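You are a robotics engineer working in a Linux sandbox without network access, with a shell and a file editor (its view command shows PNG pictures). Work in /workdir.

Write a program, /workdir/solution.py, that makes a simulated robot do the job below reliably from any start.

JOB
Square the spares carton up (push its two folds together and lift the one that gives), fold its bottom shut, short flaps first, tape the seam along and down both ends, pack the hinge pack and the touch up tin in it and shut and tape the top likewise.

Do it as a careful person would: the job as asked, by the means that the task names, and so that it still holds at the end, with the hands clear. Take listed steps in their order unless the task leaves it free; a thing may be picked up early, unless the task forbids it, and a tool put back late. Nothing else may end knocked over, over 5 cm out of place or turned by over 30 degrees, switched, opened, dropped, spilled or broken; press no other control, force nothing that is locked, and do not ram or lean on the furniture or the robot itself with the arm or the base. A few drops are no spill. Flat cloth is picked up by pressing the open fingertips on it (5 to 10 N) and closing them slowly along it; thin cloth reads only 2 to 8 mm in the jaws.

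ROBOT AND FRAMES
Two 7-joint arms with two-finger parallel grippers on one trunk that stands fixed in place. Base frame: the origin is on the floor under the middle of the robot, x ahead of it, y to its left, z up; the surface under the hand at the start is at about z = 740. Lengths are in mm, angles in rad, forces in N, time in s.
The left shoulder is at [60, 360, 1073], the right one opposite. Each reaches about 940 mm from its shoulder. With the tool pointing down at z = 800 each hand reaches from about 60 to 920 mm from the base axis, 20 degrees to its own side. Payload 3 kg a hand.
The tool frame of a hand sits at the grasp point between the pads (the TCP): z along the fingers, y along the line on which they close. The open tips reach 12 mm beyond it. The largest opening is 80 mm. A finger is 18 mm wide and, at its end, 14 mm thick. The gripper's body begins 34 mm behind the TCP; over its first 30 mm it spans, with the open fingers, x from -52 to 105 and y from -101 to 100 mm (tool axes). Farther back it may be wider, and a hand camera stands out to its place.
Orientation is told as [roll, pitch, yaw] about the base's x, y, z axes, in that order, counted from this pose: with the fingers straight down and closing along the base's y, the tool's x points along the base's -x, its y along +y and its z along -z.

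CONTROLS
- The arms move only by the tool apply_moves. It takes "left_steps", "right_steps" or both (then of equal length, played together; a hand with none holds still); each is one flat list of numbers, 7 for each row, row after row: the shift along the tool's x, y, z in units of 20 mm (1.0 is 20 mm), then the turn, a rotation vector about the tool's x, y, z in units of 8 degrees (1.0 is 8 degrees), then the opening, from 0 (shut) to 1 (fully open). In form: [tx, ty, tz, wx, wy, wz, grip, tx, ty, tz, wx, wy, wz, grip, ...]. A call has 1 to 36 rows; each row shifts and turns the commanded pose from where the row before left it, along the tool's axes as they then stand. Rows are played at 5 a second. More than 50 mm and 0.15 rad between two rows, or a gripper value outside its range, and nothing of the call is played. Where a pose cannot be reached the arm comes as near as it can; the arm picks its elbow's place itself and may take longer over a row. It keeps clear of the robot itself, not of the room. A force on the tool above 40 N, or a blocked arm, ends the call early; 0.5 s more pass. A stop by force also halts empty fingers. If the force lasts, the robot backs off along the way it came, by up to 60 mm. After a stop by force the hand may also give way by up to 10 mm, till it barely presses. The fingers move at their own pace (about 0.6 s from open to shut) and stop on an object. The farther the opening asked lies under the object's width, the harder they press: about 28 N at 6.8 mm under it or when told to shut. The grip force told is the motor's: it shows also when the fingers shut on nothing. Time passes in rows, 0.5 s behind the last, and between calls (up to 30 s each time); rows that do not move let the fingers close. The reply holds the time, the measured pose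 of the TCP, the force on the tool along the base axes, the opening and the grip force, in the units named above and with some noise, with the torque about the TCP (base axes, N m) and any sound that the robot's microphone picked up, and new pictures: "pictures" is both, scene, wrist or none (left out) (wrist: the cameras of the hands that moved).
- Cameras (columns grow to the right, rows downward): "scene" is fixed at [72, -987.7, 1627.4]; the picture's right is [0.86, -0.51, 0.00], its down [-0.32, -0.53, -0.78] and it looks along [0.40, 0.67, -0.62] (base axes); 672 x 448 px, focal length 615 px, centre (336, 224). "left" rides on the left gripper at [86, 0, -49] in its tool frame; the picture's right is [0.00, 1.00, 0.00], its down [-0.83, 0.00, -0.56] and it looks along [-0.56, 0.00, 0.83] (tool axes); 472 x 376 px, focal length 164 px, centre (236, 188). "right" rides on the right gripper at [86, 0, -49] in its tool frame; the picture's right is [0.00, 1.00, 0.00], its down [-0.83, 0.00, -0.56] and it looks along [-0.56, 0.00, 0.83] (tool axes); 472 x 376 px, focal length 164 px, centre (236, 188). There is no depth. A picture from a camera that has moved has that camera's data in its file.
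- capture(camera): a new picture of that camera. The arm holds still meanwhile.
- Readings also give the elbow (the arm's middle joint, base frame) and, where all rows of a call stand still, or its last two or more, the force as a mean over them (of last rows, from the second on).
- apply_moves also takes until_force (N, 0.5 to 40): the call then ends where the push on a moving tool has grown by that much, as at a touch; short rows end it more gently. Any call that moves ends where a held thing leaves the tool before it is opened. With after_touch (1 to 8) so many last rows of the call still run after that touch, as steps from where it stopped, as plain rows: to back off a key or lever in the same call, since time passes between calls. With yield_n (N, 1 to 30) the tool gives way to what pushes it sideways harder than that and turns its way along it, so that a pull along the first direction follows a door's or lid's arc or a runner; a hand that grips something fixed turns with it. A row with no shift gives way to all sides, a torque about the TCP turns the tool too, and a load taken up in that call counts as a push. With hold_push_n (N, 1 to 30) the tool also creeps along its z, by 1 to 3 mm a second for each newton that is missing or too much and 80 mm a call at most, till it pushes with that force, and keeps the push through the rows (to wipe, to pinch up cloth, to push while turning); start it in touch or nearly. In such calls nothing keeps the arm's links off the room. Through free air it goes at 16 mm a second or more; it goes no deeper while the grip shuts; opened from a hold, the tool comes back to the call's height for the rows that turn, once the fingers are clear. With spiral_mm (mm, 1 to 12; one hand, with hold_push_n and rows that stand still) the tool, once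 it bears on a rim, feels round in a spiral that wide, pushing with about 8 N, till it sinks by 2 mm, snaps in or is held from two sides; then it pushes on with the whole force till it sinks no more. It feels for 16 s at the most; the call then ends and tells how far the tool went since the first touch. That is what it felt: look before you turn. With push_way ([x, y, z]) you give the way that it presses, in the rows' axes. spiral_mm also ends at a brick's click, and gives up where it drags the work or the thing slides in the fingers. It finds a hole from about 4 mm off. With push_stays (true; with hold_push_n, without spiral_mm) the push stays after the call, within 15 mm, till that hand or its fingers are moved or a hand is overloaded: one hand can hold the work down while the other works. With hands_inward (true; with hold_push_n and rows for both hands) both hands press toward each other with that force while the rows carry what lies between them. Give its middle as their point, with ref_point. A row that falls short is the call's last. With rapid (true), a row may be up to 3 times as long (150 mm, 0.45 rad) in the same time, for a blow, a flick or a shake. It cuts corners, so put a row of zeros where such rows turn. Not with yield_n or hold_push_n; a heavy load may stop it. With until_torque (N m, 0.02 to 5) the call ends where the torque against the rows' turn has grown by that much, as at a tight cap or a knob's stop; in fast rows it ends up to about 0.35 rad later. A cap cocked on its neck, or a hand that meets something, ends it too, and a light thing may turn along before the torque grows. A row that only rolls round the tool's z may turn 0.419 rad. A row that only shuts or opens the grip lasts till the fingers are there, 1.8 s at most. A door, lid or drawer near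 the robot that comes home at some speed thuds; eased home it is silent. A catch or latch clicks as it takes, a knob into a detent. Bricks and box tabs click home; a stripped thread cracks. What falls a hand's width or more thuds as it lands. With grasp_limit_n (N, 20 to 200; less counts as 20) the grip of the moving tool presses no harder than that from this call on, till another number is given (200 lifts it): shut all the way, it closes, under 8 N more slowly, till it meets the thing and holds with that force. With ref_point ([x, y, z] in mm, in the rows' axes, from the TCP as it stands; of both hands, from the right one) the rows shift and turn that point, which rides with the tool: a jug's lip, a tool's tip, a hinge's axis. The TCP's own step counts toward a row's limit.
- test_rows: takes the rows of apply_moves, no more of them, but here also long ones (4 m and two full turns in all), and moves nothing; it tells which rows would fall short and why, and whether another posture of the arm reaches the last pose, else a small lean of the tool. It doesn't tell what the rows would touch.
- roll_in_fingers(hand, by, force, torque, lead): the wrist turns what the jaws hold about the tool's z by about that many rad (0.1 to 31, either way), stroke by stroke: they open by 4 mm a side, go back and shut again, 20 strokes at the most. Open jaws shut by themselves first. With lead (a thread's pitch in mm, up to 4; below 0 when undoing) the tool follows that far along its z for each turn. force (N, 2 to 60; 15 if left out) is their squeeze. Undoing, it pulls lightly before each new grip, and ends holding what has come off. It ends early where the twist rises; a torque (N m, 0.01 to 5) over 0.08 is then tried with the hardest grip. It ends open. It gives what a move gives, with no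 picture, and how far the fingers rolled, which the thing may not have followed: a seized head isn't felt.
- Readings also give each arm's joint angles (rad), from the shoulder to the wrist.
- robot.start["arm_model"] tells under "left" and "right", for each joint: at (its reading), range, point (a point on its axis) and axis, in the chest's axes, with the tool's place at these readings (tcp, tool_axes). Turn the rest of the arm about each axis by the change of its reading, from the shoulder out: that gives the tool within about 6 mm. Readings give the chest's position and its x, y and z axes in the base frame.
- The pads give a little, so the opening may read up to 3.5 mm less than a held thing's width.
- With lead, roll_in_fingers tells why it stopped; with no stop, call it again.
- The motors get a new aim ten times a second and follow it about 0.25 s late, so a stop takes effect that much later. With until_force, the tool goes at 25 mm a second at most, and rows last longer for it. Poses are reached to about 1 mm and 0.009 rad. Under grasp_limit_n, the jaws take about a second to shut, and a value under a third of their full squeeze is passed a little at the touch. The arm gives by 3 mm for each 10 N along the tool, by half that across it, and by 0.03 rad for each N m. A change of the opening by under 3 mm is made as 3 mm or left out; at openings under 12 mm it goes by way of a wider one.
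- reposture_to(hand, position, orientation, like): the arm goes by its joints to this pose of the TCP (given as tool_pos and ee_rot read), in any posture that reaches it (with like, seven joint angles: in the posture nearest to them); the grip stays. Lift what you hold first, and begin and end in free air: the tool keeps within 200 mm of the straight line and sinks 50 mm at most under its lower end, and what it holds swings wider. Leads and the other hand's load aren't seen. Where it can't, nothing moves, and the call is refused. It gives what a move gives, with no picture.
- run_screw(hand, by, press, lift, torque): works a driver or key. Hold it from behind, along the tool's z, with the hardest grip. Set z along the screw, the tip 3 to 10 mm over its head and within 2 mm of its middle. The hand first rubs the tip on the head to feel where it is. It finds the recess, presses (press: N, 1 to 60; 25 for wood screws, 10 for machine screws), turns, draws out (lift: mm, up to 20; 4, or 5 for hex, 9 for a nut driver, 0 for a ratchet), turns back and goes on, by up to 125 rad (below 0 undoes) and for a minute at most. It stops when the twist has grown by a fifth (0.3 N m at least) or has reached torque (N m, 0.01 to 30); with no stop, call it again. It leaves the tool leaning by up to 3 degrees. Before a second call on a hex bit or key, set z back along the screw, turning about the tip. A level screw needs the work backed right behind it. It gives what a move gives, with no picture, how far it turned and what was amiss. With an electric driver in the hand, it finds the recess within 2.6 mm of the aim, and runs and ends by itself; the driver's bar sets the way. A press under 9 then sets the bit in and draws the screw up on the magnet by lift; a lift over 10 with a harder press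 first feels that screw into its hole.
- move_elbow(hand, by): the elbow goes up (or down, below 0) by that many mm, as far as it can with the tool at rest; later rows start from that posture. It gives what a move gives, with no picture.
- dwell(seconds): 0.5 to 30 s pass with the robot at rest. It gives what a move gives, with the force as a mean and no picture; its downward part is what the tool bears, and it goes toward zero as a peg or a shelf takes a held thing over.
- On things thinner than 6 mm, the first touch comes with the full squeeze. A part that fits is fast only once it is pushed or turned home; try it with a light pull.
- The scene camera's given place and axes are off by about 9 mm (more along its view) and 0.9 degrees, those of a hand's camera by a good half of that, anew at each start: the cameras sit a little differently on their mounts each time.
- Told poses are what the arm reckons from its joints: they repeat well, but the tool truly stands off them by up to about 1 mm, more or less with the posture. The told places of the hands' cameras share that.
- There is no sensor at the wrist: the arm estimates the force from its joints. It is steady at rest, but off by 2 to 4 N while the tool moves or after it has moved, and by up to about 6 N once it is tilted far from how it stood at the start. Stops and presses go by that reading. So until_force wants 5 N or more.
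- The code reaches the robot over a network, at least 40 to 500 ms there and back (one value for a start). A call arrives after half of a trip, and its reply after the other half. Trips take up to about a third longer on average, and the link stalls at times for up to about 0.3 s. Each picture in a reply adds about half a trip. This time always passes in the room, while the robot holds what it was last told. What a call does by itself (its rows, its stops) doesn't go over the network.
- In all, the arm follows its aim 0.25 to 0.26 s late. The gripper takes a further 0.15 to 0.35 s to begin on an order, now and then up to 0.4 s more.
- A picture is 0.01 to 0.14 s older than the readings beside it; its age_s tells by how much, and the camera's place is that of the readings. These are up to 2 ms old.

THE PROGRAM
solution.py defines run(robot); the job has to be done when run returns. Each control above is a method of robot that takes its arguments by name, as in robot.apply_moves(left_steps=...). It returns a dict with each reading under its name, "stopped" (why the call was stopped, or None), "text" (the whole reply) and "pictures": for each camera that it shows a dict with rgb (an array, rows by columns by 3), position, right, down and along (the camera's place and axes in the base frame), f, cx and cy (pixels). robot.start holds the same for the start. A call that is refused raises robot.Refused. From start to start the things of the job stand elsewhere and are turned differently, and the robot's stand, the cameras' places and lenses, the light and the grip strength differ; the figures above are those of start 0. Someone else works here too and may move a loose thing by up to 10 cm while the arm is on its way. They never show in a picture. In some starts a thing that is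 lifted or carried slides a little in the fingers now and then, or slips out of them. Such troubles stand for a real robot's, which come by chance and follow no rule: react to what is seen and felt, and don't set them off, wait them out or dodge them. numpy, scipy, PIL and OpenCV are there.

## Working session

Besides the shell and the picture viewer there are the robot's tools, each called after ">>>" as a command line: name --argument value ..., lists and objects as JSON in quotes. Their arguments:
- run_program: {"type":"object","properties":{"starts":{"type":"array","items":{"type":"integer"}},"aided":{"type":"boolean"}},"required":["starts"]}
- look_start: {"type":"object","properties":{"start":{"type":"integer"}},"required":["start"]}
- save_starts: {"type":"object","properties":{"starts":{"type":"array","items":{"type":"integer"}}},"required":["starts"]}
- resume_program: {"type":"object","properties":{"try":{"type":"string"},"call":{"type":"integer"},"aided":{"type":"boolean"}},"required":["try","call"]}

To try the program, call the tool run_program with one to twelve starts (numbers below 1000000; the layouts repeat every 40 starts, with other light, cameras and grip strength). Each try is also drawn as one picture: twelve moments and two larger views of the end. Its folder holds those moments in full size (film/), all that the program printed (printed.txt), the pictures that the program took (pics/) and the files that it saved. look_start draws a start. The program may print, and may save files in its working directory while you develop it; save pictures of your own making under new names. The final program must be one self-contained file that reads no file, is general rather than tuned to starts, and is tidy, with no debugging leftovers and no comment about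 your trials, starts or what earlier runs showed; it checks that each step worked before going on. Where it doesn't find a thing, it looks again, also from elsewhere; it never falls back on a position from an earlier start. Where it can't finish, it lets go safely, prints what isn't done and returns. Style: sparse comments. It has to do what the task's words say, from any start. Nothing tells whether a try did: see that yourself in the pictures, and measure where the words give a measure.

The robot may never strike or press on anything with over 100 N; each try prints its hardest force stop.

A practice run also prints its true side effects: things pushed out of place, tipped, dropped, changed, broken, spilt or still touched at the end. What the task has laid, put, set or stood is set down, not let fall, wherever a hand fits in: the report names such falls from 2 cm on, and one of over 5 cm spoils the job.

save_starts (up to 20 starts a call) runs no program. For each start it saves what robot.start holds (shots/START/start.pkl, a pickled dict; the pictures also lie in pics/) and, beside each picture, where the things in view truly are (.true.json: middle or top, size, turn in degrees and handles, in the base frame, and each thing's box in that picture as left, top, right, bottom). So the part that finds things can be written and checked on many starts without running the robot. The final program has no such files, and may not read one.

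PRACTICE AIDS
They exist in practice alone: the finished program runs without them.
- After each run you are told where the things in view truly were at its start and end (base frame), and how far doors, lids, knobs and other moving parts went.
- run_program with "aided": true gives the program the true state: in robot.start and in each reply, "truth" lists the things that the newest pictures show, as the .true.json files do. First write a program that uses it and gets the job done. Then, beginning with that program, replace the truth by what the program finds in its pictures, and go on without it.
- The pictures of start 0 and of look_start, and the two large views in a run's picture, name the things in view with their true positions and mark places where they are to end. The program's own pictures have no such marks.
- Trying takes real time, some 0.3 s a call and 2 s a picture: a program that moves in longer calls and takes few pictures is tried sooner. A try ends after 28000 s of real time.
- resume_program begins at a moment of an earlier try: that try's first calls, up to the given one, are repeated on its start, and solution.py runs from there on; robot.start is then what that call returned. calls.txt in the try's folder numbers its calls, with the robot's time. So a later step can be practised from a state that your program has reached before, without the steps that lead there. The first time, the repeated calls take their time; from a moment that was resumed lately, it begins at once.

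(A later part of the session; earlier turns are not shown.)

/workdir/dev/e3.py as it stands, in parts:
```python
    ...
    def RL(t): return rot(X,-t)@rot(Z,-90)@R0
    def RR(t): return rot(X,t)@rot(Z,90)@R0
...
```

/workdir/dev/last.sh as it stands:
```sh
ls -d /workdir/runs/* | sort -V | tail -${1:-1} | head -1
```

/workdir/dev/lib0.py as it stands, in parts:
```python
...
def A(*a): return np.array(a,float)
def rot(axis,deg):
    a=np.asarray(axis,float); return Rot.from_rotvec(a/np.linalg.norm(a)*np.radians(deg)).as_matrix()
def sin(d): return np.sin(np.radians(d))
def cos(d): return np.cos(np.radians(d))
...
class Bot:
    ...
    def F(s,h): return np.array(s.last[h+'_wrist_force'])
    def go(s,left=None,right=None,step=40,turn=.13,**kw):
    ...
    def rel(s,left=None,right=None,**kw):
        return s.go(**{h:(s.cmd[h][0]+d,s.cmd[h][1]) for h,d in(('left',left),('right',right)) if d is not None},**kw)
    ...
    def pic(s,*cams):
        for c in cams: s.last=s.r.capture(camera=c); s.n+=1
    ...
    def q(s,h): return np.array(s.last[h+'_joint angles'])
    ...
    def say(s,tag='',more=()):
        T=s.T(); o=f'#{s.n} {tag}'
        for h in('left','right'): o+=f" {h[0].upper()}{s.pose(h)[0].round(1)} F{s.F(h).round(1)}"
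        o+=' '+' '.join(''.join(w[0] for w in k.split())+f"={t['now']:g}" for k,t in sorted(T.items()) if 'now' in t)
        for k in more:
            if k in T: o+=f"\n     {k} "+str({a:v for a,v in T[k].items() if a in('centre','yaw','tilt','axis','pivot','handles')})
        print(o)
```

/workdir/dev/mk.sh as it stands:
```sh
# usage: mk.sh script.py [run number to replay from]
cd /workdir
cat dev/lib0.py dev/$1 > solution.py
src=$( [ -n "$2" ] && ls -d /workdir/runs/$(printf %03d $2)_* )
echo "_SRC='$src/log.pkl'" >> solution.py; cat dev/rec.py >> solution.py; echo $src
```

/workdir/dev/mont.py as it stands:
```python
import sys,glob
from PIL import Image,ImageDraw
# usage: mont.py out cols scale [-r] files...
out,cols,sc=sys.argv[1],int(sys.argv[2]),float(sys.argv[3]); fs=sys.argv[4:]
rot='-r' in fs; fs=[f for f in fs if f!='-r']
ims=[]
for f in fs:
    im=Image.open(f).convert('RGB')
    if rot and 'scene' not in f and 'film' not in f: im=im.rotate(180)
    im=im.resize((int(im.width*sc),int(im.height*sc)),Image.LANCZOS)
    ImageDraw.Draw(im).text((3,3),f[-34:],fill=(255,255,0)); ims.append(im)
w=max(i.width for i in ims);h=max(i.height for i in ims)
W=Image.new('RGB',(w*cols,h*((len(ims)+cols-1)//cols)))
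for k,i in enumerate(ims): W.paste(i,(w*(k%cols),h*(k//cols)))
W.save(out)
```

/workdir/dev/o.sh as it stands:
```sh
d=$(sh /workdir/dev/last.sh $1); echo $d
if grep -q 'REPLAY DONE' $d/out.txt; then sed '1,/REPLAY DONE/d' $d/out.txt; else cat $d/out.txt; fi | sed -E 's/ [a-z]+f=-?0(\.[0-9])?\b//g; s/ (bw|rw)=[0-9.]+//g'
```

>>> resume_program --try "013_start36" --call 23 --aided true

```text
start 36: the program ran to its end; ended at 76 s after 10 calls; force stops 0; side effects: none; picture: runs/014_start36/film.png
truly, at the start (base frame, mm): spares carton middle [650.0, 40.0, 742.0], turned -90.0 degrees; hinge pack middle [604.0, 305.0, 760.0], turned -20.0 degrees; spares carton inside top [608.0, 40.0, 813.0], turned -90.0 degrees; touch up tin middle [780.0, 295.0, 769.0], turned -169.0 degrees; spares carton back bottom flap middle [566.0, -100.0, 751.0], turned to 0.0 degrees (shut 90.0, open 0.0); spares carton back wall middle [650.0, -100.0, 751.0], turned to 178.0 degrees (shut 90.0, open 0.0); thumb screw middle [535.0, 610.0, 758.0], turned -90.0 degrees; spares carton front bottom flap middle [566.0, 40.0, 742.0], turned to 0.0 degrees (shut 90.0, open 0.0); spares carton back top flap middle [734.0, -100.0, 751.0], turned to 0.0 degrees (shut 90.0, open 0.0); spares carton left bottom flap middle [570.0, 70.0, 748.0], turned to 0.0 degrees (shut 90.0, open 0.0); spares carton left wall middle [650.0, 70.0, 748.0], turned to 2.0 degrees (shut 90.0, open 0.0); blue tape gun middle [659.0, -346.0, 769.0], turned 10.0 degrees; fault current switch middle [635.0, 640.0, 778.0], turned -90.0 degrees; spares carton front top flap middle [734.0, 40.0, 742.0], turned to 0.0 degrees (shut 90.0, open 0.0); spares carton left top flap middle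 [730.0, 70.0, 748.0], turned to 0.0 degrees (shut 90.0, open 0.0); circuit breaker middle [635.0, 575.0, 778.0], turned -90.0 degrees
truly, at the end (base frame, mm): spares carton middle [585.0, 11.0, 859.0], turned -90.0 degrees; hinge pack middle [604.0, 305.0, 760.0], turned -20.0 degrees; spares carton inside top [657.0, 12.0, 901.0], turned -90.0 degrees; touch up tin middle [780.0, 295.0, 769.0], turned -169.0 degrees; spares carton back bottom flap middle [725.0, -20.0, 943.0], turned to 0.0 degrees (shut 90.0, open 0.0); spares carton back wall middle [725.0, -20.0, 859.0], turned to 103.4 degrees (shut 90.0, open 0.0); spares carton right bottom flap middle [655.0, -106.0, 939.0], turned to -0.0 degrees (shut 90.0, open 0.0); spares carton left bottom flap middle [655.0, 97.0, 939.0], turned to 0.0 degrees (shut 90.0, open 0.0); spares carton front bottom flap middle [585.0, 11.0, 943.0], turned to 0.0 degrees (shut 90.0, open 0.0); spares carton right wall middle [655.0, -106.0, 859.0], turned to 76.6 degrees (shut 90.0, open 0.0); spares carton left wall middle [655.0, 97.0, 859.0], turned to 76.6 degrees (shut 90.0, open 0.0); spares carton back top flap middle [725.0, -20.0, 775.0], turned to 0.0 degrees (shut 90.0, open 0.0); spares carton right top flap middle [655.0, -106.0, 779.0], turned to 0.0 degrees (shut 90.0, open 0.0); spares carton left top flap middle [655.0, 97.0, 779.0], turned to 0.0 degrees (shut 90.0, open 0.0); spares carton front top flap middle [586.0, 11.0, 775.0], turned to 1.1 degrees (shut 90.0, open 0.0); spares carton leaflet middle [989.0, -40.0, 873.0], turned -90.0 degrees
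truly, parts that move: spares carton back bottom flap turns from 90 (shut) to 0 (open) degrees: 0 at the start, -1.6 to 0 on the way, 0 at the end; spares carton back wall turns from 90 (shut) to 0 (open) degrees: 178 at the start, 45 to 178 on the way, 103.4 at the end; spares carton front bottom flap turns from 90 (shut) to 0 (open) degrees: 0 at the start, 0 to 0 on the way, 0 at the end; spares carton back top flap turns from 90 (shut) to 0 (open) degrees: 0 at the start, 0 to 0 on the way, 0 at the end; spares carton left bottom flap turns from 90 (shut) to 0 (open) degrees: 0 at the start, 0 to 0 on the way, 0 at the end; spares carton left wall turns from 90 (shut) to 0 (open) degrees: 2 at the start, 2 to 135 on the way, 76.6 at the end; spares carton front top flap turns from 90 (shut) to 0 (open) degrees: 0 at the start, 0 to 1.4 on the way, 1.1 at the end; spares carton left top flap turns from 90 (shut) to 0 (open) degrees: 0 at the start, 0 to 0 on the way, 0 at the end
```

```bash
cd /workdir; sh dev/o.sh
```

```text
/workdir/runs/014_start36
#23 rel L[650.6 173.3 834.8] F[-1.1 -0.3 -3.1] R[ 649.6 -152.2  928.9] F[ 1.3 -0.1 -0.4] lw=79.1
     front wall {'centre': [649.0, 4.0, 742.0], 'yaw': -90.0, 'tilt': 0}
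     back wall {'centre': [648.0, -22.0, 883.0], 'axis': [-1.0, 0.0, 0.0], 'pivot': [648.0, -122.0, 881.0]}
[ 0.46  0.59  0.53  2.33 -2.28  1.61  1.18]
#27 grip L[546.7 -22.6 882.7] F[-3.9 -1.8 -7. ] R[ 519.8 -400.1 1049.4] F[-0.4  0.  -1. ] lw=79
     front wall {'centre': [649.0, 4.0, 742.0], 'yaw': -90.0, 'tilt': 0}
3.4 20.4
#28 roll30 L[585.8 -22.5 974.6] F[-2.5 -1.2 -7.2] R[ 519.8 -400.1 1049.4] F[-0.5 -0.4 -0.8] lw=79
     front wall {'centre': [604.0, 4.0, 801.0], 'yaw': -90.0, 'tilt': 30}
     back wall {'centre': [674.0, -21.0, 924.0], 'axis': [-0.87, 0.0, 0.49], 'pivot': [673.0, -121.0, 923.0]}
#29 roll60 L[ 656.8  -22.  1002.9] F[-2.3 -0.8 -0.8] R[ 519.7 -400.1 1049.4] F[-0.5 -0.4 -1.2] bbf=-1.6 ftf=1.1 lw=78.2
     front wall {'centre': [590.0, 7.0, 842.0], 'yaw': -90.0, 'tilt': 58}
     back wall {'centre': [709.0, -21.0, 916.0], 'axis': [-0.53, 0.01, 0.85], 'pivot': [708.0, -121.0, 916.0]}
#30 roll90 L[724.4 -22.3 960.2] F[-2.5 -1.6  2.3] R[ 520.  -400.5 1049.3] F[ 0.  -0.8 -0.7] ftf=1.4 lw=76.8
     front wall {'centre': [585.0, 10.0, 859.0], 'yaw': -90.0, 'tilt': 90}
     back wall {'centre': [725.0, -20.0, 859.0], 'axis': [0.0, 0.0, 1.0], 'pivot': [724.0, -120.0, 859.0]}
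#31 up L[724.3 -22.2 970.1] F[-1.7  1.4 -2.1] R[ 519.8 -400.2 1049.4] F[-0.1 -0.6 -0.4] bbf=-1.4 ftf=1.2 lw=76.9
     front wall {'centre': [587.0, 11.0, 864.0], 'yaw': -90.0, 'tilt': 88}
     back wall {'centre': [727.0, -20.0, 869.0], 'axis': [-0.03, 0.0, 1.0], 'pivot': [725.0, -120.0, 869.0]}
#32 down L[724.1 -22.1 960.6] F[-1.   0.4 -0.3] R[ 519.8 -400.3 1049.3] F[ 0.  -0.6 -0.3] ftf=1.1 lw=76.6
     front wall {'centre': [585.0, 11.0, 859.0], 'yaw': -90.0, 'tilt': 90}
     back wall {'centre': [725.0, -20.0, 859.0], 'axis': [0.0, 0.0, 1.0], 'pivot': [723.0, -120.0, 859.0]}
#33 rel L[724.2 -22.  960.6] F[-1.4  0.6 -0.5] R[ 519.7 -400.2 1049.4] F[-0.1 -0.5 -0.3] ftf=1.1 lw=76.6
     front wall {'centre': [585.0, 11.0, 859.0], 'yaw': -90.0, 'tilt': 90}
     back wall {'centre': [725.0, -20.0, 859.0], 'axis': [0.0, 0.0, 1.0], 'pivot': [724.0, -120.0, 859.0]}
```

```bash
cd /workdir; cp dev/e3.py dev/h3.py; cat dev/h3.py > dev/e4.py; cat >> dev/e4.py <<'E'
    b.rel(left=60*Z)
    T=b.T(); c=(A(*T['front wall']['centre'])+A(*T['back wall']['centre']))/2; c[2]=0
    def two(L,**k):
        b.go(left=[(c+A(0,y,z)-RL(t)@A(0,0,12),RL(t),.3) for y,z,t in L],right=[(c+A(0,-y,z)-RR(t)@A(0,0,12),RR(t),.3) for y,z,t in L],**k)
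    two([(150,1020,20),(130,955,20)],pictures='both')
    for y,z in((95,955),(75,950),(60,940),(45,937)):
        two([(y,z,20)],step=6); b.say(f'in {y} {z}')
        two([(125,955,20)],step=12); b.say('out',['front wall'])
    b.pic('scene','left')
E
sh dev/mk.sh e4.py 14
```

```text
/workdir/runs/014_start36
```

>>> resume_program --try "014_start36" --call 33 --aided true

```text
start 36: the program ran to its end; ended at 99 s after 12 calls; force stops 0; side effects: none; picture: runs/015_start36/film.png
truly, at the start (base frame, mm): spares carton middle [650.0, 40.0, 742.0], turned -90.0 degrees; hinge pack middle [604.0, 305.0, 760.0], turned -20.0 degrees; spares carton inside top [608.0, 40.0, 813.0], turned -90.0 degrees; touch up tin middle [780.0, 295.0, 769.0], turned -169.0 degrees; spares carton back bottom flap middle [566.0, -100.0, 751.0], turned to 0.0 degrees (shut 90.0, open 0.0); spares carton back wall middle [650.0, -100.0, 751.0], turned to 178.0 degrees (shut 90.0, open 0.0); thumb screw middle [535.0, 610.0, 758.0], turned -90.0 degrees; spares carton front bottom flap middle [566.0, 40.0, 742.0], turned to 0.0 degrees (shut 90.0, open 0.0); spares carton back top flap middle [734.0, -100.0, 751.0], turned to 0.0 degrees (shut 90.0, open 0.0); spares carton left bottom flap middle [570.0, 70.0, 748.0], turned to 0.0 degrees (shut 90.0, open 0.0); spares carton left wall middle [650.0, 70.0, 748.0], turned to 2.0 degrees (shut 90.0, open 0.0); blue tape gun middle [659.0, -346.0, 769.0], turned 10.0 degrees; fault current switch middle [635.0, 640.0, 778.0], turned -90.0 degrees; spares carton front top flap middle [734.0, 40.0, 742.0], turned to 0.0 degrees (shut 90.0, open 0.0); spares carton left top flap middle [730.0, 70.0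, 748.0], turned to 0.0 degrees (shut 90.0, open 0.0); circuit breaker middle [635.0, 575.0, 778.0], turned -90.0 degrees
truly, at the end (base frame, mm): spares carton middle [582.0, -75.0, 859.0], turned -83.0 degrees; hinge pack middle [604.0, 305.0, 760.0], turned -20.0 degrees; touch up tin middle [780.0, 295.0, 769.0], turned -169.0 degrees; spares carton right bottom flap middle [665.0, -161.0, 936.0], turned to 24.7 degrees (shut 90.0, open 0.0); spares carton back bottom flap middle [726.0, -74.0, 943.0], turned to -1.1 degrees (shut 90.0, open 0.0); spares carton front bottom flap middle [581.0, -75.0, 943.0], turned to -1.5 degrees (shut 90.0, open 0.0); spares carton left bottom flap middle [642.0, 15.0, 937.0], turned to 19.0 degrees (shut 90.0, open 0.0); spares carton right wall middle [666.0, -176.0, 859.0], turned to 83.1 degrees (shut 90.0, open 0.0); spares carton back wall middle [725.0, -74.0, 859.0], turned to 96.9 degrees (shut 90.0, open 0.0); spares carton left wall middle [642.0, 27.0, 859.0], turned to 83.1 degrees (shut 90.0, open 0.0); spares carton right top flap middle [665.0, -176.0, 779.0], turned to 0.0 degrees (shut 90.0, open 0.0); spares carton left top flap middle [642.0, 27.0, 779.0], turned to 0.0 degrees (shut 90.0, open 0.0); spares carton back top flap middle [725.0, -74.0, 775.0], turned to 0.7 degrees (shut 90.0, open 0.0); spares carton front top flap middle [582.0, -75.0, 775.0], turned to 0.6 degrees (shut 90.0, open 0.0); blue tape gun middle [659.0, -346.0, 769.0], turned 10.0 degrees; spares carton leaflet middle [989.0, -40.0, 873.0], turned -90.0 degrees
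truly, parts that move: spares carton back bottom flap turns from 90 (shut) to 0 (open) degrees: 0 at the start, -1.6 to 0 on the way, -1.1 at the end; spares carton back wall turns from 90 (shut) to 0 (open) degrees: 178 at the start, 45 to 178 on the way, 96.9 at the end; spares carton front bottom flap turns from 90 (shut) to 0 (open) degrees: 0 at the start, -1.8 to 0 on the way, -1.5 at the end; spares carton back top flap turns from 90 (shut) to 0 (open) degrees: 0 at the start, 0 to 1.1 on the way, 0.7 at the end; spares carton left bottom flap turns from 90 (shut) to 0 (open) degrees: 0 at the start, 0 to 42.9 on the way, 19 at the end; spares carton left wall turns from 90 (shut) to 0 (open) degrees: 2 at the start, 2 to 135 on the way, 83.1 at the end; spares carton front top flap turns from 90 (shut) to 0 (open) degrees: 0 at the start, 0 to 1.5 on the way, 0.6 at the end; spares carton left top flap turns from 90 (shut) to 0 (open) degrees: 0 at the start, 0 to 0 on the way, 0 at the end
```

```bash
cd /workdir; sh dev/o.sh; ls $(sh dev/last.sh)/pics/*.png
```

```text
/workdir/runs/015_start36
#33 rel L[724.2 -22.  960.6] F[-1.4  0.6 -0.5] R[ 519.7 -400.2 1049.4] F[-0.1 -0.5 -0.3] ftf=1.1 lw=76.6
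     front wall {'centre': [585.0, 11.0, 859.0], 'yaw': -90.0, 'tilt': 90}
     back wall {'centre': [725.0, -20.0, 859.0], 'axis': [0.0, 0.0, 1.0], 'pivot': [724.0, -120.0, 859.0]}
#36 in 95 955 L[657.1  95.8 966.1] F[-1.3  4.7  0.4] R[ 654.8 -105.4  966.6] F[-1.  -5.   0.1] ftf=1.1 lbf=15.4 lw=89 rbf=15.6
#37 out L[656.3 124.6 965.4] F[-1.2 -1.7 -1.6] R[ 654.9 -133.4  965.3] F[ 0.2 -0.6  0. ] ftf=1.1 lbf=2.2 lw=88.9 rbf=2.4
     front wall {'centre': [583.0, -5.0, 859.0], 'yaw': -89.0, 'tilt': 90}
#38 in 75 950 L[656.5  76.5 960. ] F[-2.3  5.2 -1.1] R[654.7 -85.9 960.8] F[ 1.4 -5.9  0.8] ftf=1 lbf=32.8 lw=88.7 rbf=39.2
#39 out L[655.7 124.5 966. ] F[ 0.  -2.1 -1.3] R[ 654.5 -134.9  966.1] F[ 0.7 -0.1 -0.6] lbf=13.2 lw=87.6 rbf=16.6
     front wall {'centre': [583.0, -6.0, 859.0], 'yaw': -88.0, 'tilt': 90}
#40 in 60 940 L[656.9  60.6 951.6] F[-1.9  4.3 -0.3] R[655.  -69.9 952.9] F[ 1.8 -2.6  0.5] lbf=39.9 lw=86.6 rbf=58.2
#41 out L[656.4 124.7 966.3] F[-1.9 -2.  -2.3] R[ 655.  -133.6  968.1] F[1.1 1.  3.6] ftf=1.5 lbf=16.8 lw=85.8 rbf=45.7
     front wall {'centre': [583.0, -60.0, 873.0], 'yaw': -85.0, 'tilt': 89}
#42 in 45 937 L[656.8  45.6 949.6] F[-2.1  4.7  1.6] R[654.8 -54.7 950.5] F[ 1.3 -3.5  4. ] bbf=-1.3 btf=1.1 fbf=-1.8 lbf=42.9 lw=84.3 rbf=28.4
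#43 out L[655.9 124.9 965.1] F[-1.6 -0.9 -1.6] R[ 654.5 -134.4  966.2] F[-0.3  1.1 -0.1] bbf=-1.1 fbf=-1.5 lbf=19 lw=83.1 rbf=24.7
     front wall {'centre': [582.0, -75.0, 859.0], 'yaw': -83.0, 'tilt': 90}
/workdir/runs/015_start36/pics/049_left.png
/workdir/runs/015_start36/pics/049_scene.png
/workdir/runs/015_start36/pics/051_left.png
/workdir/runs/015_start36/pics/051_right.png
/workdir/runs/015_start36/pics/051_scene.png
/workdir/runs/015_start36/pics/063_scene.png
/workdir/runs/015_start36/pics/064_left.png
```

```bash
cd /workdir; d=$(sh dev/last.sh); ls $d/film; python3 dev/mont.py v/a.png 3 0.8 -r $d/pics/051_scene.png $d/pics/051_left.png $d/pics/064_left.png $d/film/0[6-8]*
```

```text
00_37s.png
01_43s.png
02_50s.png
03_57s.png
04_65s.png
05_71s.png
06_81s.png
07_86s.png
08_93s.png
09_98s.png
10_98s.png
11_99s.png
```

View /workdir/v/a.png

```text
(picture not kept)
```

```bash
cd /workdir
cat dev/h3.py > dev/e4.py; cat >> dev/e4.py <<'E'
    b.rel(left=60*Z)
    def ctr():
        T=b.T(); c=(A(*T['front wall']['centre'])+A(*T['back wall']['centre']))/2; c[2]=0; return c
    c=ctr()
    def two(L,yaw=0,**k):
        Q=rot(Z,yaw)
        b.go(left=[(c+Q@(A(0,y,z)-RL(t)@A(0,0,12)),Q@RL(t),.3) for y,z,t in L],right=[(c+Q@(A(0,-y,z)-RR(t)@A(0,0,12)),Q@RR(t),.3) for y,z,t in L],**k)
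    two([(150,1020,20),(130,955,20)],pictures='both')
    two([(120,955,85)],pictures='both'); print(b.q('left'),b.q('right'))
    two([(100,955,85),(80,945,85),(66,930,85)],step=6); b.say('in')
    two([(64,916,88)],step=4); b.say('in')
    two([(64,911,88)],step=4); b.say('in')
    two([(64,930,85),(66,960,85),(75,990,85)],step=8); b.say('out',['front wall','back wall'])
    c=ctr()
    two([(130,1020,20)])
    two([(120,1020,20)],yaw=45)
    two([(110,1020,20),(95,960,20)],yaw=90,pictures='both'); print(b.q('left'),b.q('right'))
    for y in(80,76,72,68,64,60,56):
        two([(y,960,20)],yaw=90,step=3); b.say(f'long {y}')
        if abs(b.F('left')[0])>20: break
    b.pic('scene')
E
sh dev/mk.sh e4.py 14
```

```text
/workdir/runs/014_start36
```

>>> resume_program --try "014_start36" --call 33 --aided true

```text
start 36: the program ran to its end; ended at 107 s after 18 calls; force stops 0; side effects: spares carton front bottom is still touched; picture: runs/016_start36/film.png
truly, at the start (base frame, mm): spares carton middle [650.0, 40.0, 742.0], turned -90.0 degrees; hinge pack middle [604.0, 305.0, 760.0], turned -20.0 degrees; spares carton inside top [608.0, 40.0, 813.0], turned -90.0 degrees; touch up tin middle [780.0, 295.0, 769.0], turned -169.0 degrees; spares carton back bottom flap middle [566.0, -100.0, 751.0], turned to 0.0 degrees (shut 90.0, open 0.0); spares carton back wall middle [650.0, -100.0, 751.0], turned to 178.0 degrees (shut 90.0, open 0.0); thumb screw middle [535.0, 610.0, 758.0], turned -90.0 degrees; spares carton front bottom flap middle [566.0, 40.0, 742.0], turned to 0.0 degrees (shut 90.0, open 0.0); spares carton back top flap middle [734.0, -100.0, 751.0], turned to 0.0 degrees (shut 90.0, open 0.0); spares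 carton left bottom flap middle [570.0, 70.0, 748.0], turned to 0.0 degrees (shut 90.0, open 0.0); spares carton left wall middle [650.0, 70.0, 748.0], turned to 2.0 degrees (shut 90.0, open 0.0); blue tape gun middle [659.0, -346.0, 769.0], turned 10.0 degrees; fault current switch middle [635.0, 640.0, 778.0], turned -90.0 degrees; spares carton front top flap middle [734.0, 40.0, 742.0], turned to 0.0 degrees (shut 90.0, open 0.0); spares carton left top flap middle [730.0, 70.0, 748.0], turned to 0.0 degrees (shut 90.0, open 0.0); circuit breaker middle [635.0, 575.0, 778.0], turned -90.0 degrees
truly, at the end (base frame, mm): spares carton middle [583.0, -3.0, 859.0], turned -90.0 degrees; hinge pack middle [604.0, 305.0, 760.0], turned -20.0 degrees; touch up tin middle [780.0, 295.0, 769.0], turned -169.0 degrees; spares carton front bottom flap middle [583.0, -3.0, 943.0], turned to -0.0 degrees (shut 90.0, open 0.0); spares carton back bottom flap middle [727.0, -11.0, 943.0], turned to -0.7 degrees (shut 90.0, open 0.0); spares carton right bottom flap middle [657.0, -83.0, 929.0], turned to 44.8 degrees (shut 90.0, open 0.0); spares carton left bottom flap middle [652.0, 70.0, 928.0], turned to 45.3 degrees (shut 90.0, open 0.0); spares carton back wall middle [726.0, -11.0, 859.0], turned to 93.9 degrees (shut 90.0, open 0.0); spares carton right wall middle [655.0, -109.0, 859.0], turned to 86.1 degrees (shut 90.0, open 0.0); spares carton left wall middle [654.0, 95.0, 859.0], turned to 86.1 degrees (shut 90.0, open 0.0); spares carton front top flap middle [584.0, -3.0, 775.0], turned to 0.9 degrees (shut 90.0, open 0.0); spares carton back top flap middle [726.0, -11.0, 775.0], turned to 0.1 degrees (shut 90.0, open 0.0); spares carton right top flap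 middle [655.0, -109.0, 779.0], turned to 0.0 degrees (shut 90.0, open 0.0); spares carton left top flap middle [654.0, 95.0, 779.0], turned to 0.0 degrees (shut 90.0, open 0.0); spares carton leaflet middle [989.0, -40.0, 873.0], turned -90.0 degrees; blue tape gun middle [659.0, -346.0, 769.0], turned 10.0 degrees
truly, parts that move: spares carton back bottom flap turns from 90 (shut) to 0 (open) degrees: 0 at the start, -0.7 to 0 on the way, -0.7 at the end; spares carton back wall turns from 90 (shut) to 0 (open) degrees: 178 at the start, 92.8 to 178 on the way, 93.9 at the end; spares carton front bottom flap turns from 90 (shut) to 0 (open) degrees: 0 at the start, -0.7 to 0.2 on the way, -0 at the end; spares carton back top flap turns from 90 (shut) to 0 (open) degrees: 0 at the start, 0 to 0.4 on the way, 0.1 at the end; spares carton left bottom flap turns from 90 (shut) to 0 (open) degrees: 0 at the start, 0 to 89.5 on the way, 45.3 at the end; spares carton left wall turns from 90 (shut) to 0 (open) degrees: 2 at the start, 2 to 87.2 on the way, 86.1 at the end; spares carton front top flap turns from 90 (shut) to 0 (open) degrees: 0 at the start, 0 to 1.1 on the way, 0.9 at the end; spares carton left top flap turns from 90 (shut) to 0 (open) degrees: 0 at the start, 0 to 0 on the way, 0 at the end
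```

```bash
cd /workdir; sh dev/o.sh; ls $(sh dev/last.sh)/pics/*.png
```

```text
/workdir/runs/016_start36
#33 rel L[724.2 -22.  960.6] F[-1.4  0.6 -0.5] R[ 519.7 -400.2 1049.4] F[-0.1 -0.5 -0.3] ftf=1.1 lw=76.6
     front wall {'centre': [585.0, 11.0, 859.0], 'yaw': -90.0, 'tilt': 90}
     back wall {'centre': [725.0, -20.0, 859.0], 'axis': [0.0, 0.0, 1.0], 'pivot': [724.0, -120.0, 859.0]}
[-1.05  1.55  1.38  2.01  0.06  0.61 -1.77] [-0.39  0.63  0.5   1.92  1.36  1.26 -2.46]
#37 in L[656.7  74.4 931.9] F[-2.6  4.9  0. ] R[654.7 -83.  932.7] F[ 0.7 -3.8  6. ] lbf=63.3 lw=86.8 rbf=63.9
#38 in L[656.4  70.8 916.9] F[-1.5  1.7  0.1] R[654.5 -79.8 918.2] F[ 0.7 -0.8  4.8] lbf=85.5 lw=87.2 rbf=84.1
#39 in L[656.4  70.6 914.4] F[-2.2  2.5  4. ] R[654.5 -79.5 914.8] F[ 1.  -0.5  8.9] lbf=89.5 lw=87.2 rbf=89.1
#40 out L[656.8  82.3 990.1] F[-2.5  1.2 -6.9] R[654.6 -91.6 990.5] F[-0.3 -0.6 -0.5] ftf=1 lbf=45.3 lw=87 rbf=44.9
     front wall {'centre': [583.0, -2.0, 859.0], 'yaw': -90.0, 'tilt': 90}
     back wall {'centre': [727.0, -8.0, 859.0], 'axis': [0.0, 0.0, 1.0], 'pivot': [725.0, -108.0, 859.0]}
  [43] right hand out of reach, approached as far as the arm can: row 2 (row 2: the arm is stretched; short by 6.0 mm and 0.052 rad)
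[-0.48  0.04  1.03  2.27 -0.05  0.49  0.02] [ 0.22  1.1   0.35  0.46 -0.02  1.8  -2.12]
  [44] right hand out of reach, approached as far as the arm can: row 3 (row 3: the arm is stretched; short by 3.0 mm and 0.017 rad)
#44 long 80 L[ 562.    51.3 1024.5] F[-2.3  0.2 -2.1] R[ 746.   -70.2 1026.5] F[ 1.3 -1.2 -1.2] ftf=1 lbf=45.3 lw=87 rbf=44.9
  [45] right hand out of reach, approached as far as the arm can: row 3 (row 3: the arm is stretched; short by 4.0 mm and 0.017 rad)
#45 long 76 L[ 563.5   46.  1019.2] F[-1.3 -0.2 -1.8] R[ 743.5  -65.7 1021.9] F[ 1.9 -0.8 -2.2] ftf=1 lbf=45.3 lw=87 rbf=44.9
  [46] right hand out of reach, approached as far as the arm can: row 3 (row 3: the arm is stretched; short by 4.0 mm and 0.017 rad)
#46 long 72 L[ 565.    40.  1013.6] F[-1.5 -0.2 -2.2] R[ 740.1  -61.6 1017.5] F[ 0.6 -1.6 -2.2] ftf=1 lbf=45.3 lw=87 rbf=44.9
  [47] right hand out of reach, approached as far as the arm can: row 4 (row 4: the arm is stretched; short by 4.0 mm and 0.017 rad)
#47 long 68 L[ 568.4   33.2 1007. ] F[-0.9 -1.8 -1.4] R[ 736.9  -56.3 1011.5] F[ 0.8 -1.4 -2.7] ftf=1 lbf=45.3 lw=87 rbf=44.9
  [48] right hand out of reach, approached as far as the arm can: row 4 (row 4: the arm is stretched; short by 3.0 mm and 0.017 rad)
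#48 long 64 L[ 571.2   26.  1001. ] F[-0.8 -0.9 -0.3] R[ 732.8  -50.5 1006.5] F[-0.3 -1.1 -2.3] ftf=1 lbf=45.3 lw=87 rbf=44.9
  [49] right hand out of reach, approached as far as the arm can: row 4 (row 4: the arm is stretched; short by 4.0 mm and 0.017 rad)
#49 long 60 L[575.5  19.9 994.5] F[-2.5 -1.4 -0.8] R[ 728.1  -44.5 1000.3] F[ 0.9  0.4 -1.2] ftf=1 lbf=45.3 lw=87 rbf=44.9
  [50] right hand out of reach, approached as far as the arm can: row 3 (row 3: the arm is stretched; short by 3.0 mm and 0.017 rad)
#50 long 56 L[579.3  15.3 991.6] F[-1.4 -0.4  0.9] R[725.2 -40.1 996. ] F[ 0.4  0.  -1.8] lbf=45.3 lw=86.3 rbf=44.8
/workdir/runs/016_start36/pics/050_left.png
/workdir/runs/016_start36/pics/050_scene.png
/workdir/runs/016_start36/pics/052_left.png
/workdir/runs/016_start36/pics/052_right.png
/workdir/runs/016_start36/pics/052_scene.png
/workdir/runs/016_start36/pics/053_left.png
/workdir/runs/016_start36/pics/053_right.png
/workdir/runs/016_start36/pics/053_scene.png
/workdir/runs/016_start36/pics/062_left.png
/workdir/runs/016_start36/pics/062_right.png
/workdir/runs/016_start36/pics/062_scene.png
/workdir/runs/016_start36/pics/071_scene.png
```

```bash
cd /workdir; python3 - <<'E'
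e=open('dev/e4.py').read()
head=e[:e.index("    two([(120,1020,20)],yaw=45)")]
open('dev/h4.py','w').write(head)
open('dev/e5.py','w').write(head+'''    def lg(x,z,**k): b.go(left=(c+A(-x,38,z),RL(0),0),right=(c+A(x,-38,z),RR(0),0),**k)
    b.go(left=(c+A(-100,130,1020),RL(0),0),right=(c+A(100,-130,1020),RR(0),0))
    lg(100,1020); lg(100,970,pictures='both')
    for x in(86,82,78,74,70,66,62):
        lg(x,970,step=3); b.say(f'long {x}')
        if abs(b.F('left')[0])>15: break
    b.say('',['front wall']);b.pic('left','right')
''')
E
sh dev/mk.sh e5.py 16
```

```text
/workdir/runs/016_start36
```

>>> resume_program --try "016_start36" --call 41 --aided true

```text
start 36: the program ran to its end; ended at 107 s after 9 calls; force stops 0; side effects: spares carton back bottom is still touched; spares carton front bottom is still touched; picture: runs/017_start36/film.png
truly, at the start (base frame, mm): spares carton middle [650.0, 40.0, 742.0], turned -90.0 degrees; hinge pack middle [604.0, 305.0, 760.0], turned -20.0 degrees; spares carton inside top [608.0, 40.0, 813.0], turned -90.0 degrees; touch up tin middle [780.0, 295.0, 769.0], turned -169.0 degrees; spares carton back bottom flap middle [566.0, -100.0, 751.0], turned to 0.0 degrees (shut 90.0, open 0.0); spares carton back wall middle [650.0, -100.0, 751.0], turned to 178.0 degrees (shut 90.0, open 0.0); thumb screw middle [535.0, 610.0, 758.0], turned -90.0 degrees; spares carton front bottom flap middle [566.0, 40.0, 742.0], turned to 0.0 degrees (shut 90.0, open 0.0); spares carton back top flap middle [734.0, -100.0, 751.0], turned to 0.0 degrees (shut 90.0, open 0.0); spares carton left bottom flap middle [570.0, 70.0, 748.0], turned to 0.0 degrees (shut 90.0, open 0.0); spares carton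 left wall middle [650.0, 70.0, 748.0], turned to 2.0 degrees (shut 90.0, open 0.0); blue tape gun middle [659.0, -346.0, 769.0], turned 10.0 degrees; fault current switch middle [635.0, 640.0, 778.0], turned -90.0 degrees; spares carton front top flap middle [734.0, 40.0, 742.0], turned to 0.0 degrees (shut 90.0, open 0.0); spares carton left top flap middle [730.0, 70.0, 748.0], turned to 0.0 degrees (shut 90.0, open 0.0); circuit breaker middle [635.0, 575.0, 778.0], turned -90.0 degrees
truly, at the end (base frame, mm): spares carton middle [583.0, -1.0, 859.0], turned -95.0 degrees; hinge pack middle [604.0, 305.0, 760.0], turned -20.0 degrees; spares carton inside top [655.0, -7.0, 901.0], turned -95.0 degrees; touch up tin middle [780.0, 295.0, 769.0], turned -169.0 degrees; spares carton back bottom flap middle [724.0, -13.0, 943.0], turned to 4.0 degrees (shut 90.0, open 0.0); spares carton front bottom flap middle [586.0, -1.0, 943.0], turned to 4.0 degrees (shut 90.0, open 0.0); spares carton right bottom flap middle [648.0, -84.0, 929.0], turned to 44.9 degrees (shut 90.0, open 0.0); spares carton left bottom flap middle [661.0, 69.0, 928.0], turned to 45.3 degrees (shut 90.0, open 0.0); spares carton back wall middle [726.0, -13.0, 859.0], turned to 90.1 degrees (shut 90.0, open 0.0); spares carton right wall middle [646.0, -109.0, 859.0], turned to 89.9 degrees (shut 90.0, open 0.0); spares carton left wall middle [664.0, 94.0, 859.0], turned to 89.9 degrees (shut 90.0, open 0.0); spares carton front top flap middle [583.0, -1.0, 775.0], turned to 0.3 degrees (shut 90.0, open 0.0); spares carton back top flap middle [726.0, -13.0, 775.0], turned to 0.2 degrees (shut 90.0, open 0.0); spares carton left top flap middle [664.0, 94.0, 779.0], turned to 0.0 degrees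 (shut 90.0, open 0.0); spares carton right top flap middle [646.0, -109.0, 779.0], turned to 0.0 degrees (shut 90.0, open 0.0); spares carton leaflet middle [989.0, -40.0, 873.0], turned -90.0 degrees
truly, parts that move: spares carton back bottom flap turns from 90 (shut) to 0 (open) degrees: 0 at the start, -0.7 to 4 on the way, 4 at the end; spares carton back wall turns from 90 (shut) to 0 (open) degrees: 178 at the start, 90.1 to 178 on the way, 90.1 at the end; spares carton front bottom flap turns from 90 (shut) to 0 (open) degrees: 0 at the start, -0.7 to 4 on the way, 4 at the end; spares carton back top flap turns from 90 (shut) to 0 (open) degrees: 0 at the start, -0.1 to 0.4 on the way, 0.2 at the end; spares carton left bottom flap turns from 90 (shut) to 0 (open) degrees: 0 at the start, 0 to 89.5 on the way, 45.3 at the end; spares carton left wall turns from 90 (shut) to 0 (open) degrees: 2 at the start, 2 to 89.9 on the way, 89.9 at the end; spares carton front top flap turns from 90 (shut) to 0 (open) degrees: 0 at the start, 0 to 1.1 on the way, 0.3 at the end; spares carton left top flap turns from 90 (shut) to 0 (open) degrees: 0 at the start, 0 to 0 on the way, 0 at the end
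```

```bash
cd /workdir; sh dev/o.sh
```

```text
/workdir/runs/017_start36
  [43] left hand out of reach, approached as far as the arm can: row 3 (row 3: the arm would meet the other arm; short by 9.0 mm and 0.0 rad)
  [44] left hand out of reach, approached as far as the arm can: row 1 (row 1: the arm would meet the other arm; short by 14.0 mm and 0.0 rad)
  [45] the right forearm leant on something, up to 14 N
#45 long 86 L[567.4  33.  972.1] F[-2.2 -1.9 -0.2] R[741.1 -43.2 972.6] F[ 1.3 -1.   2.4] bbf=1 ftf=1 lbf=45.3 lw=87 rbf=44.8
#46 long 82 L[570.9  33.  971.7] F[-2.5 -0.6  1.2] R[737.5 -43.6 972. ] F[ 1.4 -0.1  3.7] bbf=3.2 fbf=3.1 ftf=1 lbf=45.3 lw=89.2 rbf=44.8
#47 long 78 L[572.9  33.1 971.9] F[-8.9  0.5  1.4] R[735.9 -45.3 972.2] F[ 7.  -2.   3.3] bbf=3.9 fbf=3.9 lbf=45.3 lw=89.9 rbf=44.9
#48 long 74 L[574.8  33.4 971.9] F[-16.8   4.8   2.5] R[734.4 -47.8 972.4] F[16.2 -5.3  3.2] bbf=4 fbf=4 lbf=45.3 lw=89.9 rbf=44.9
#48  L[574.8  33.4 971.9] F[-16.8   4.8   2.5] R[734.4 -47.8 972.4] F[16.2 -5.3  3.2] bbf=4 fbf=4 lbf=45.3 lw=89.9 rbf=44.9
     front wall {'centre': [583.0, -1.0, 859.0], 'yaw': -95.0, 'tilt': 90}
```

```bash
cd /workdir
cat dev/h3.py > dev/e6.py; cat >> dev/e6.py <<'E'
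    b.rel(left=60*Z)
    def ctr():
        T=b.T(); c=(A(*T['front wall']['centre'])+A(*T['back wall']['centre']))/2; c[2]+=44; return c
    c=ctr()
    def two(L,**k):
        Q=rot(Z,180)
        b.go(left=[(c+p,R,g) for p,R,g in L],right=[(c+Q@p,Q@R,g) for p,R,g in L],**k)
    def end(u,v,z,t=77,rho=0,g=1.):
        R=RL(t)@rot(Z,rho); return A(v,u,z)-R@A(9,-40*g-14,12),R,g
    two([end(150,0,120,20),end(135,0,45)],pictures='both'); print(b.q('left'),b.q('right'))
    two([end(101.75-r*sin(a)+2*cos(a),0,r*cos(a)+2*sin(a)) for a,r in((-8,40),(10,37),(30,35),(50,35),(70,35),(90,35))],step=6); b.say('short')
    two([end(67,0,-2)],step=6); b.say('short')
    for rho,g in((20,1),(35,.9),(42,.75),(45,.6),(45,.45),(45,.3),(45,.2)):
        g0=b.g['left']
        two([end(67,0,-2,77,rho,x) for x in np.linspace(g0,g,4)[1:]],step=1.5 if g<1 else 5); b.say(f'long {rho} {g}')
    b.pic('scene')
    two([end(67,0,-2,77,45,x) for x in np.linspace(.2,.8,10)[1:]],step=1.5); b.say('open')
    two([end(67,0,20,77,45,.8)],step=5); b.say('lift')
    two([end(125,0,25,77,45,.8)],step=8); b.say('out',['front wall','back wall'])
    two([end(150,-50,120,20)],pictures='both')
E
sh dev/mk.sh e6.py 14
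```

```text
/workdir/runs/014_start36
```

>>> resume_program --try "014_start36" --call 33 --aided true

```text
start 36: the program ran to its end; ended at 115 s after 16 calls; force stops 0; side effects: none; picture: runs/018_start36/film.png
truly, at the start (base frame, mm): spares carton middle [650.0, 40.0, 742.0], turned -90.0 degrees; hinge pack middle [604.0, 305.0, 760.0], turned -20.0 degrees; spares carton inside top [608.0, 40.0, 813.0], turned -90.0 degrees; touch up tin middle [780.0, 295.0, 769.0], turned -169.0 degrees; spares carton back bottom flap middle [566.0, -100.0, 751.0], turned to 0.0 degrees (shut 90.0, open 0.0); spares carton back wall middle [650.0, -100.0, 751.0], turned to 178.0 degrees (shut 90.0, open 0.0); thumb screw middle [535.0, 610.0, 758.0], turned -90.0 degrees; spares carton front bottom flap middle [566.0, 40.0, 742.0], turned to 0.0 degrees (shut 90.0, open 0.0); spares carton back top flap middle [734.0, -100.0, 751.0], turned to 0.0 degrees (shut 90.0, open 0.0); spares carton left bottom flap middle [570.0, 70.0, 748.0], turned to 0.0 degrees (shut 90.0, open 0.0); spares carton left wall middle [650.0, 70.0, 748.0], turned to 2.0 degrees (shut 90.0, open 0.0); blue tape gun middle [659.0, -346.0, 769.0], turned 10.0 degrees; fault current switch middle [635.0, 640.0, 778.0], turned -90.0 degrees; spares carton front top flap middle [734.0, 40.0, 742.0], turned to 0.0 degrees (shut 90.0, open 0.0); spares carton left top flap middle [730.0, 70.0, 748.0], turned to 0.0 degrees (shut 90.0, open 0.0); circuit breaker middle [635.0, 575.0, 778.0], turned -90.0 degrees
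truly, at the end (base frame, mm): spares carton middle [584.0, -5.0, 859.0], turned -88.0 degrees; hinge pack middle [604.0, 305.0, 760.0], turned -20.0 degrees; spares carton inside top [656.0, -3.0, 901.0], turned -88.0 degrees; touch up tin middle [780.0, 295.0, 769.0], turned -169.0 degrees; spares carton right bottom flap middle [659.0, -72.0, 905.0], turned to 87.9 degrees (shut 90.0, open 0.0); spares carton left bottom flap middle [653.0, 61.0, 905.0], turned to 87.9 degrees (shut 90.0, open 0.0); spares carton front bottom flap middle [604.0, -4.0, 937.0], turned to 32.8 degrees (shut 90.0, open 0.0); spares carton right wall middle [659.0, -107.0, 859.0], turned to 87.7 degrees (shut 90.0, open 0.0); spares carton left wall middle [654.0, 96.0, 859.0], turned to 87.7 degrees (shut 90.0, open 0.0); spares carton back bottom flap middle [708.0, -7.0, 937.0], turned to 33.7 degrees (shut 90.0, open 0.0); spares carton back wall middle [728.0, -6.0, 859.0], turned to 92.3 degrees (shut 90.0, open 0.0); spares carton right top flap middle [659.0, -107.0, 779.0], turned to 0.0 degrees (shut 90.0, open 0.0); spares carton left top flap middle [654.0, 96.0, 779.0], turned to 0.0 degrees (shut 90.0, open 0.0); spares carton front top flap middle [585.0, -5.0, 775.0], turned to 0.7 degrees (shut 90.0, open 0.0); spares carton back top flap middle [729.0, -6.0, 775.0], turned to -0.9 degrees (shut 90.0, open 0.0); blue tape gun middle [659.0, -346.0, 769.0], turned 10.0 degrees
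truly, parts that move: spares carton back bottom flap turns from 90 (shut) to 0 (open) degrees: 0 at the start, -14.3 to 68.3 on the way, 33.7 at the end; spares carton back wall turns from 90 (shut) to 0 (open) degrees: 178 at the start, 92.3 to 178 on the way, 92.3 at the end; spares carton front bottom flap turns from 90 (shut) to 0 (open) degrees: 0 at the start, -13.9 to 68.6 on the way, 32.8 at the end; spares carton back top flap turns from 90 (shut) to 0 (open) degrees: 0 at the start, -0.9 to 0.8 on the way, -0.9 at the end; spares carton left bottom flap turns from 90 (shut) to 0 (open) degrees: 0 at the start, 0 to 93.4 on the way, 87.9 at the end; spares carton left wall turns from 90 (shut) to 0 (open) degrees: 2 at the start, 2 to 87.7 on the way, 87.7 at the end; spares carton front top flap turns from 90 (shut) to 0 (open) degrees: 0 at the start, 0 to 1.1 on the way, 0.7 at the end; spares carton left top flap turns from 90 (shut) to 0 (open) degrees: 0 at the start, 0 to 0 on the way, 0 at the end
```

```bash
cd /workdir; sh dev/o.sh
```

```text
/workdir/runs/018_start36
#33 rel L[724.2 -22.  960.6] F[-1.4  0.6 -0.5] R[ 519.7 -400.2 1049.4] F[-0.1 -0.5 -0.3] ftf=1.1 lw=76.6
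     front wall {'centre': [585.0, 11.0, 859.0], 'yaw': -90.0, 'tilt': 90}
     back wall {'centre': [725.0, -20.0, 859.0], 'axis': [0.0, 0.0, 1.0], 'pivot': [724.0, -120.0, 859.0]}
[-0.93  1.42  1.35  1.8   0.04  0.71 -1.69] [-0.14  0.39  0.21  2.13  1.43  1.29 -2.49]
#36 short L[711.9  77.7 926.7] F[-0.3 12.7 21.6] R[603.2 -86.  927. ] F[ -2.9 -12.9  23.9] bbf=-13 fbf=-13 lbf=65.1 lw=81.8 rbf=65
#37 short L[712.1  78.5 925.1] F[ 0.8 12.2 28.2] R[603.1 -86.4 925.5] F[ -3.  -13.8  29.1] bbf=-14.3 fbf=-13.9 lbf=66.3 lw=81.8 rbf=66.7
#38 long 20 1 L[703.1  68.7 930.7] F[-2.2  3.8 -1.1] R[608.1 -78.4 931.9] F[ 1.  -4.3  4.7] bbf=-1.2 fbf=-1.4 lbf=93.4 lw=87.5 rbf=90.8
#39 long 35 0.9 L[693.1  66.4 941.7] F[1.9 0.4 3.3] R[617.7 -74.4 941.9] F[-5.  -2.5  9.2] bbf=14.9 fbf=14.3 lbf=90.5 lw=87.2 rbf=90.7
#40 long 42 0.75 L[684.3  66.  942.3] F[ 5.3 -0.2  4.7] R[625.4 -73.6 942.9] F[-6.1 -0.6 10. ] bbf=29.4 fbf=27.6 lbf=89.1 lw=87.2 rbf=88.6
#41 long 45 0.6 L[678.6  65.8 939.9] F[ 4.4 -0.3  6.9] R[632.  -73.7 940.5] F[-5.9  0.2 10.4] bbf=39.9 fbf=38.8 lbf=88.5 lw=87.2 rbf=88.4
#42 long 45 0.45 L[674.3  66.6 936.2] F[ 5.2 -1.5  5.4] R[636.4 -73.7 936.5] F[-6.2 -0.2 11.2] bbf=50.9 fbf=49.5 lbf=88.6 lw=87.2 rbf=88.6
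#43 long 45 0.3 L[670.1  67.4 932.1] F[ 5.5 -1.   6.7] R[640.5 -74.6 932.5] F[-7.3 -0.2 11.7] bbf=63.3 fbf=62 lbf=88.9 lw=87.2 rbf=88.9
#44 long 45 0.2 L[667.6  68.4 930.3] F[ 4.9 -1.8  9.3] R[642.4 -75.1 930.8] F[-8.   0.2 13.5] bbf=68.2 fbf=68.6 lbf=89.1 lw=87.3 rbf=89
#46 open L[680.2  65.6 944.8] F[-5.2  4.5  6.3] R[629.7 -71.9 945.9] F[4.  2.7 8.1] bbf=34.2 fbf=33.3 lbf=89.4 lw=87.4 rbf=88.2
#47 lift L[681.4  64.5 962.4] F[-1.   1.9 -5.6] R[628.7 -75.1 963.2] F[ 0.1 -1.   0.6] bbf=33.7 fbf=32.8 lbf=87.9 lw=87.7 rbf=87.9
#48 out L[681.9 123.3 968.4] F[-3.   0.4 -5.5] R[ 628.3 -132.5  968.3] F[-0.6  0.5 -1. ] bbf=33.7 fbf=32.8 lbf=87.9 lw=87.7 rbf=87.9
     front wall {'centre': [584.0, -5.0, 859.0], 'yaw': -88.0, 'tilt': 90}
     back wall {'centre': [728.0, -6.0, 859.0], 'axis': [0.0, 0.0, 1.0], 'pivot': [729.0, -106.0, 859.0]}
```

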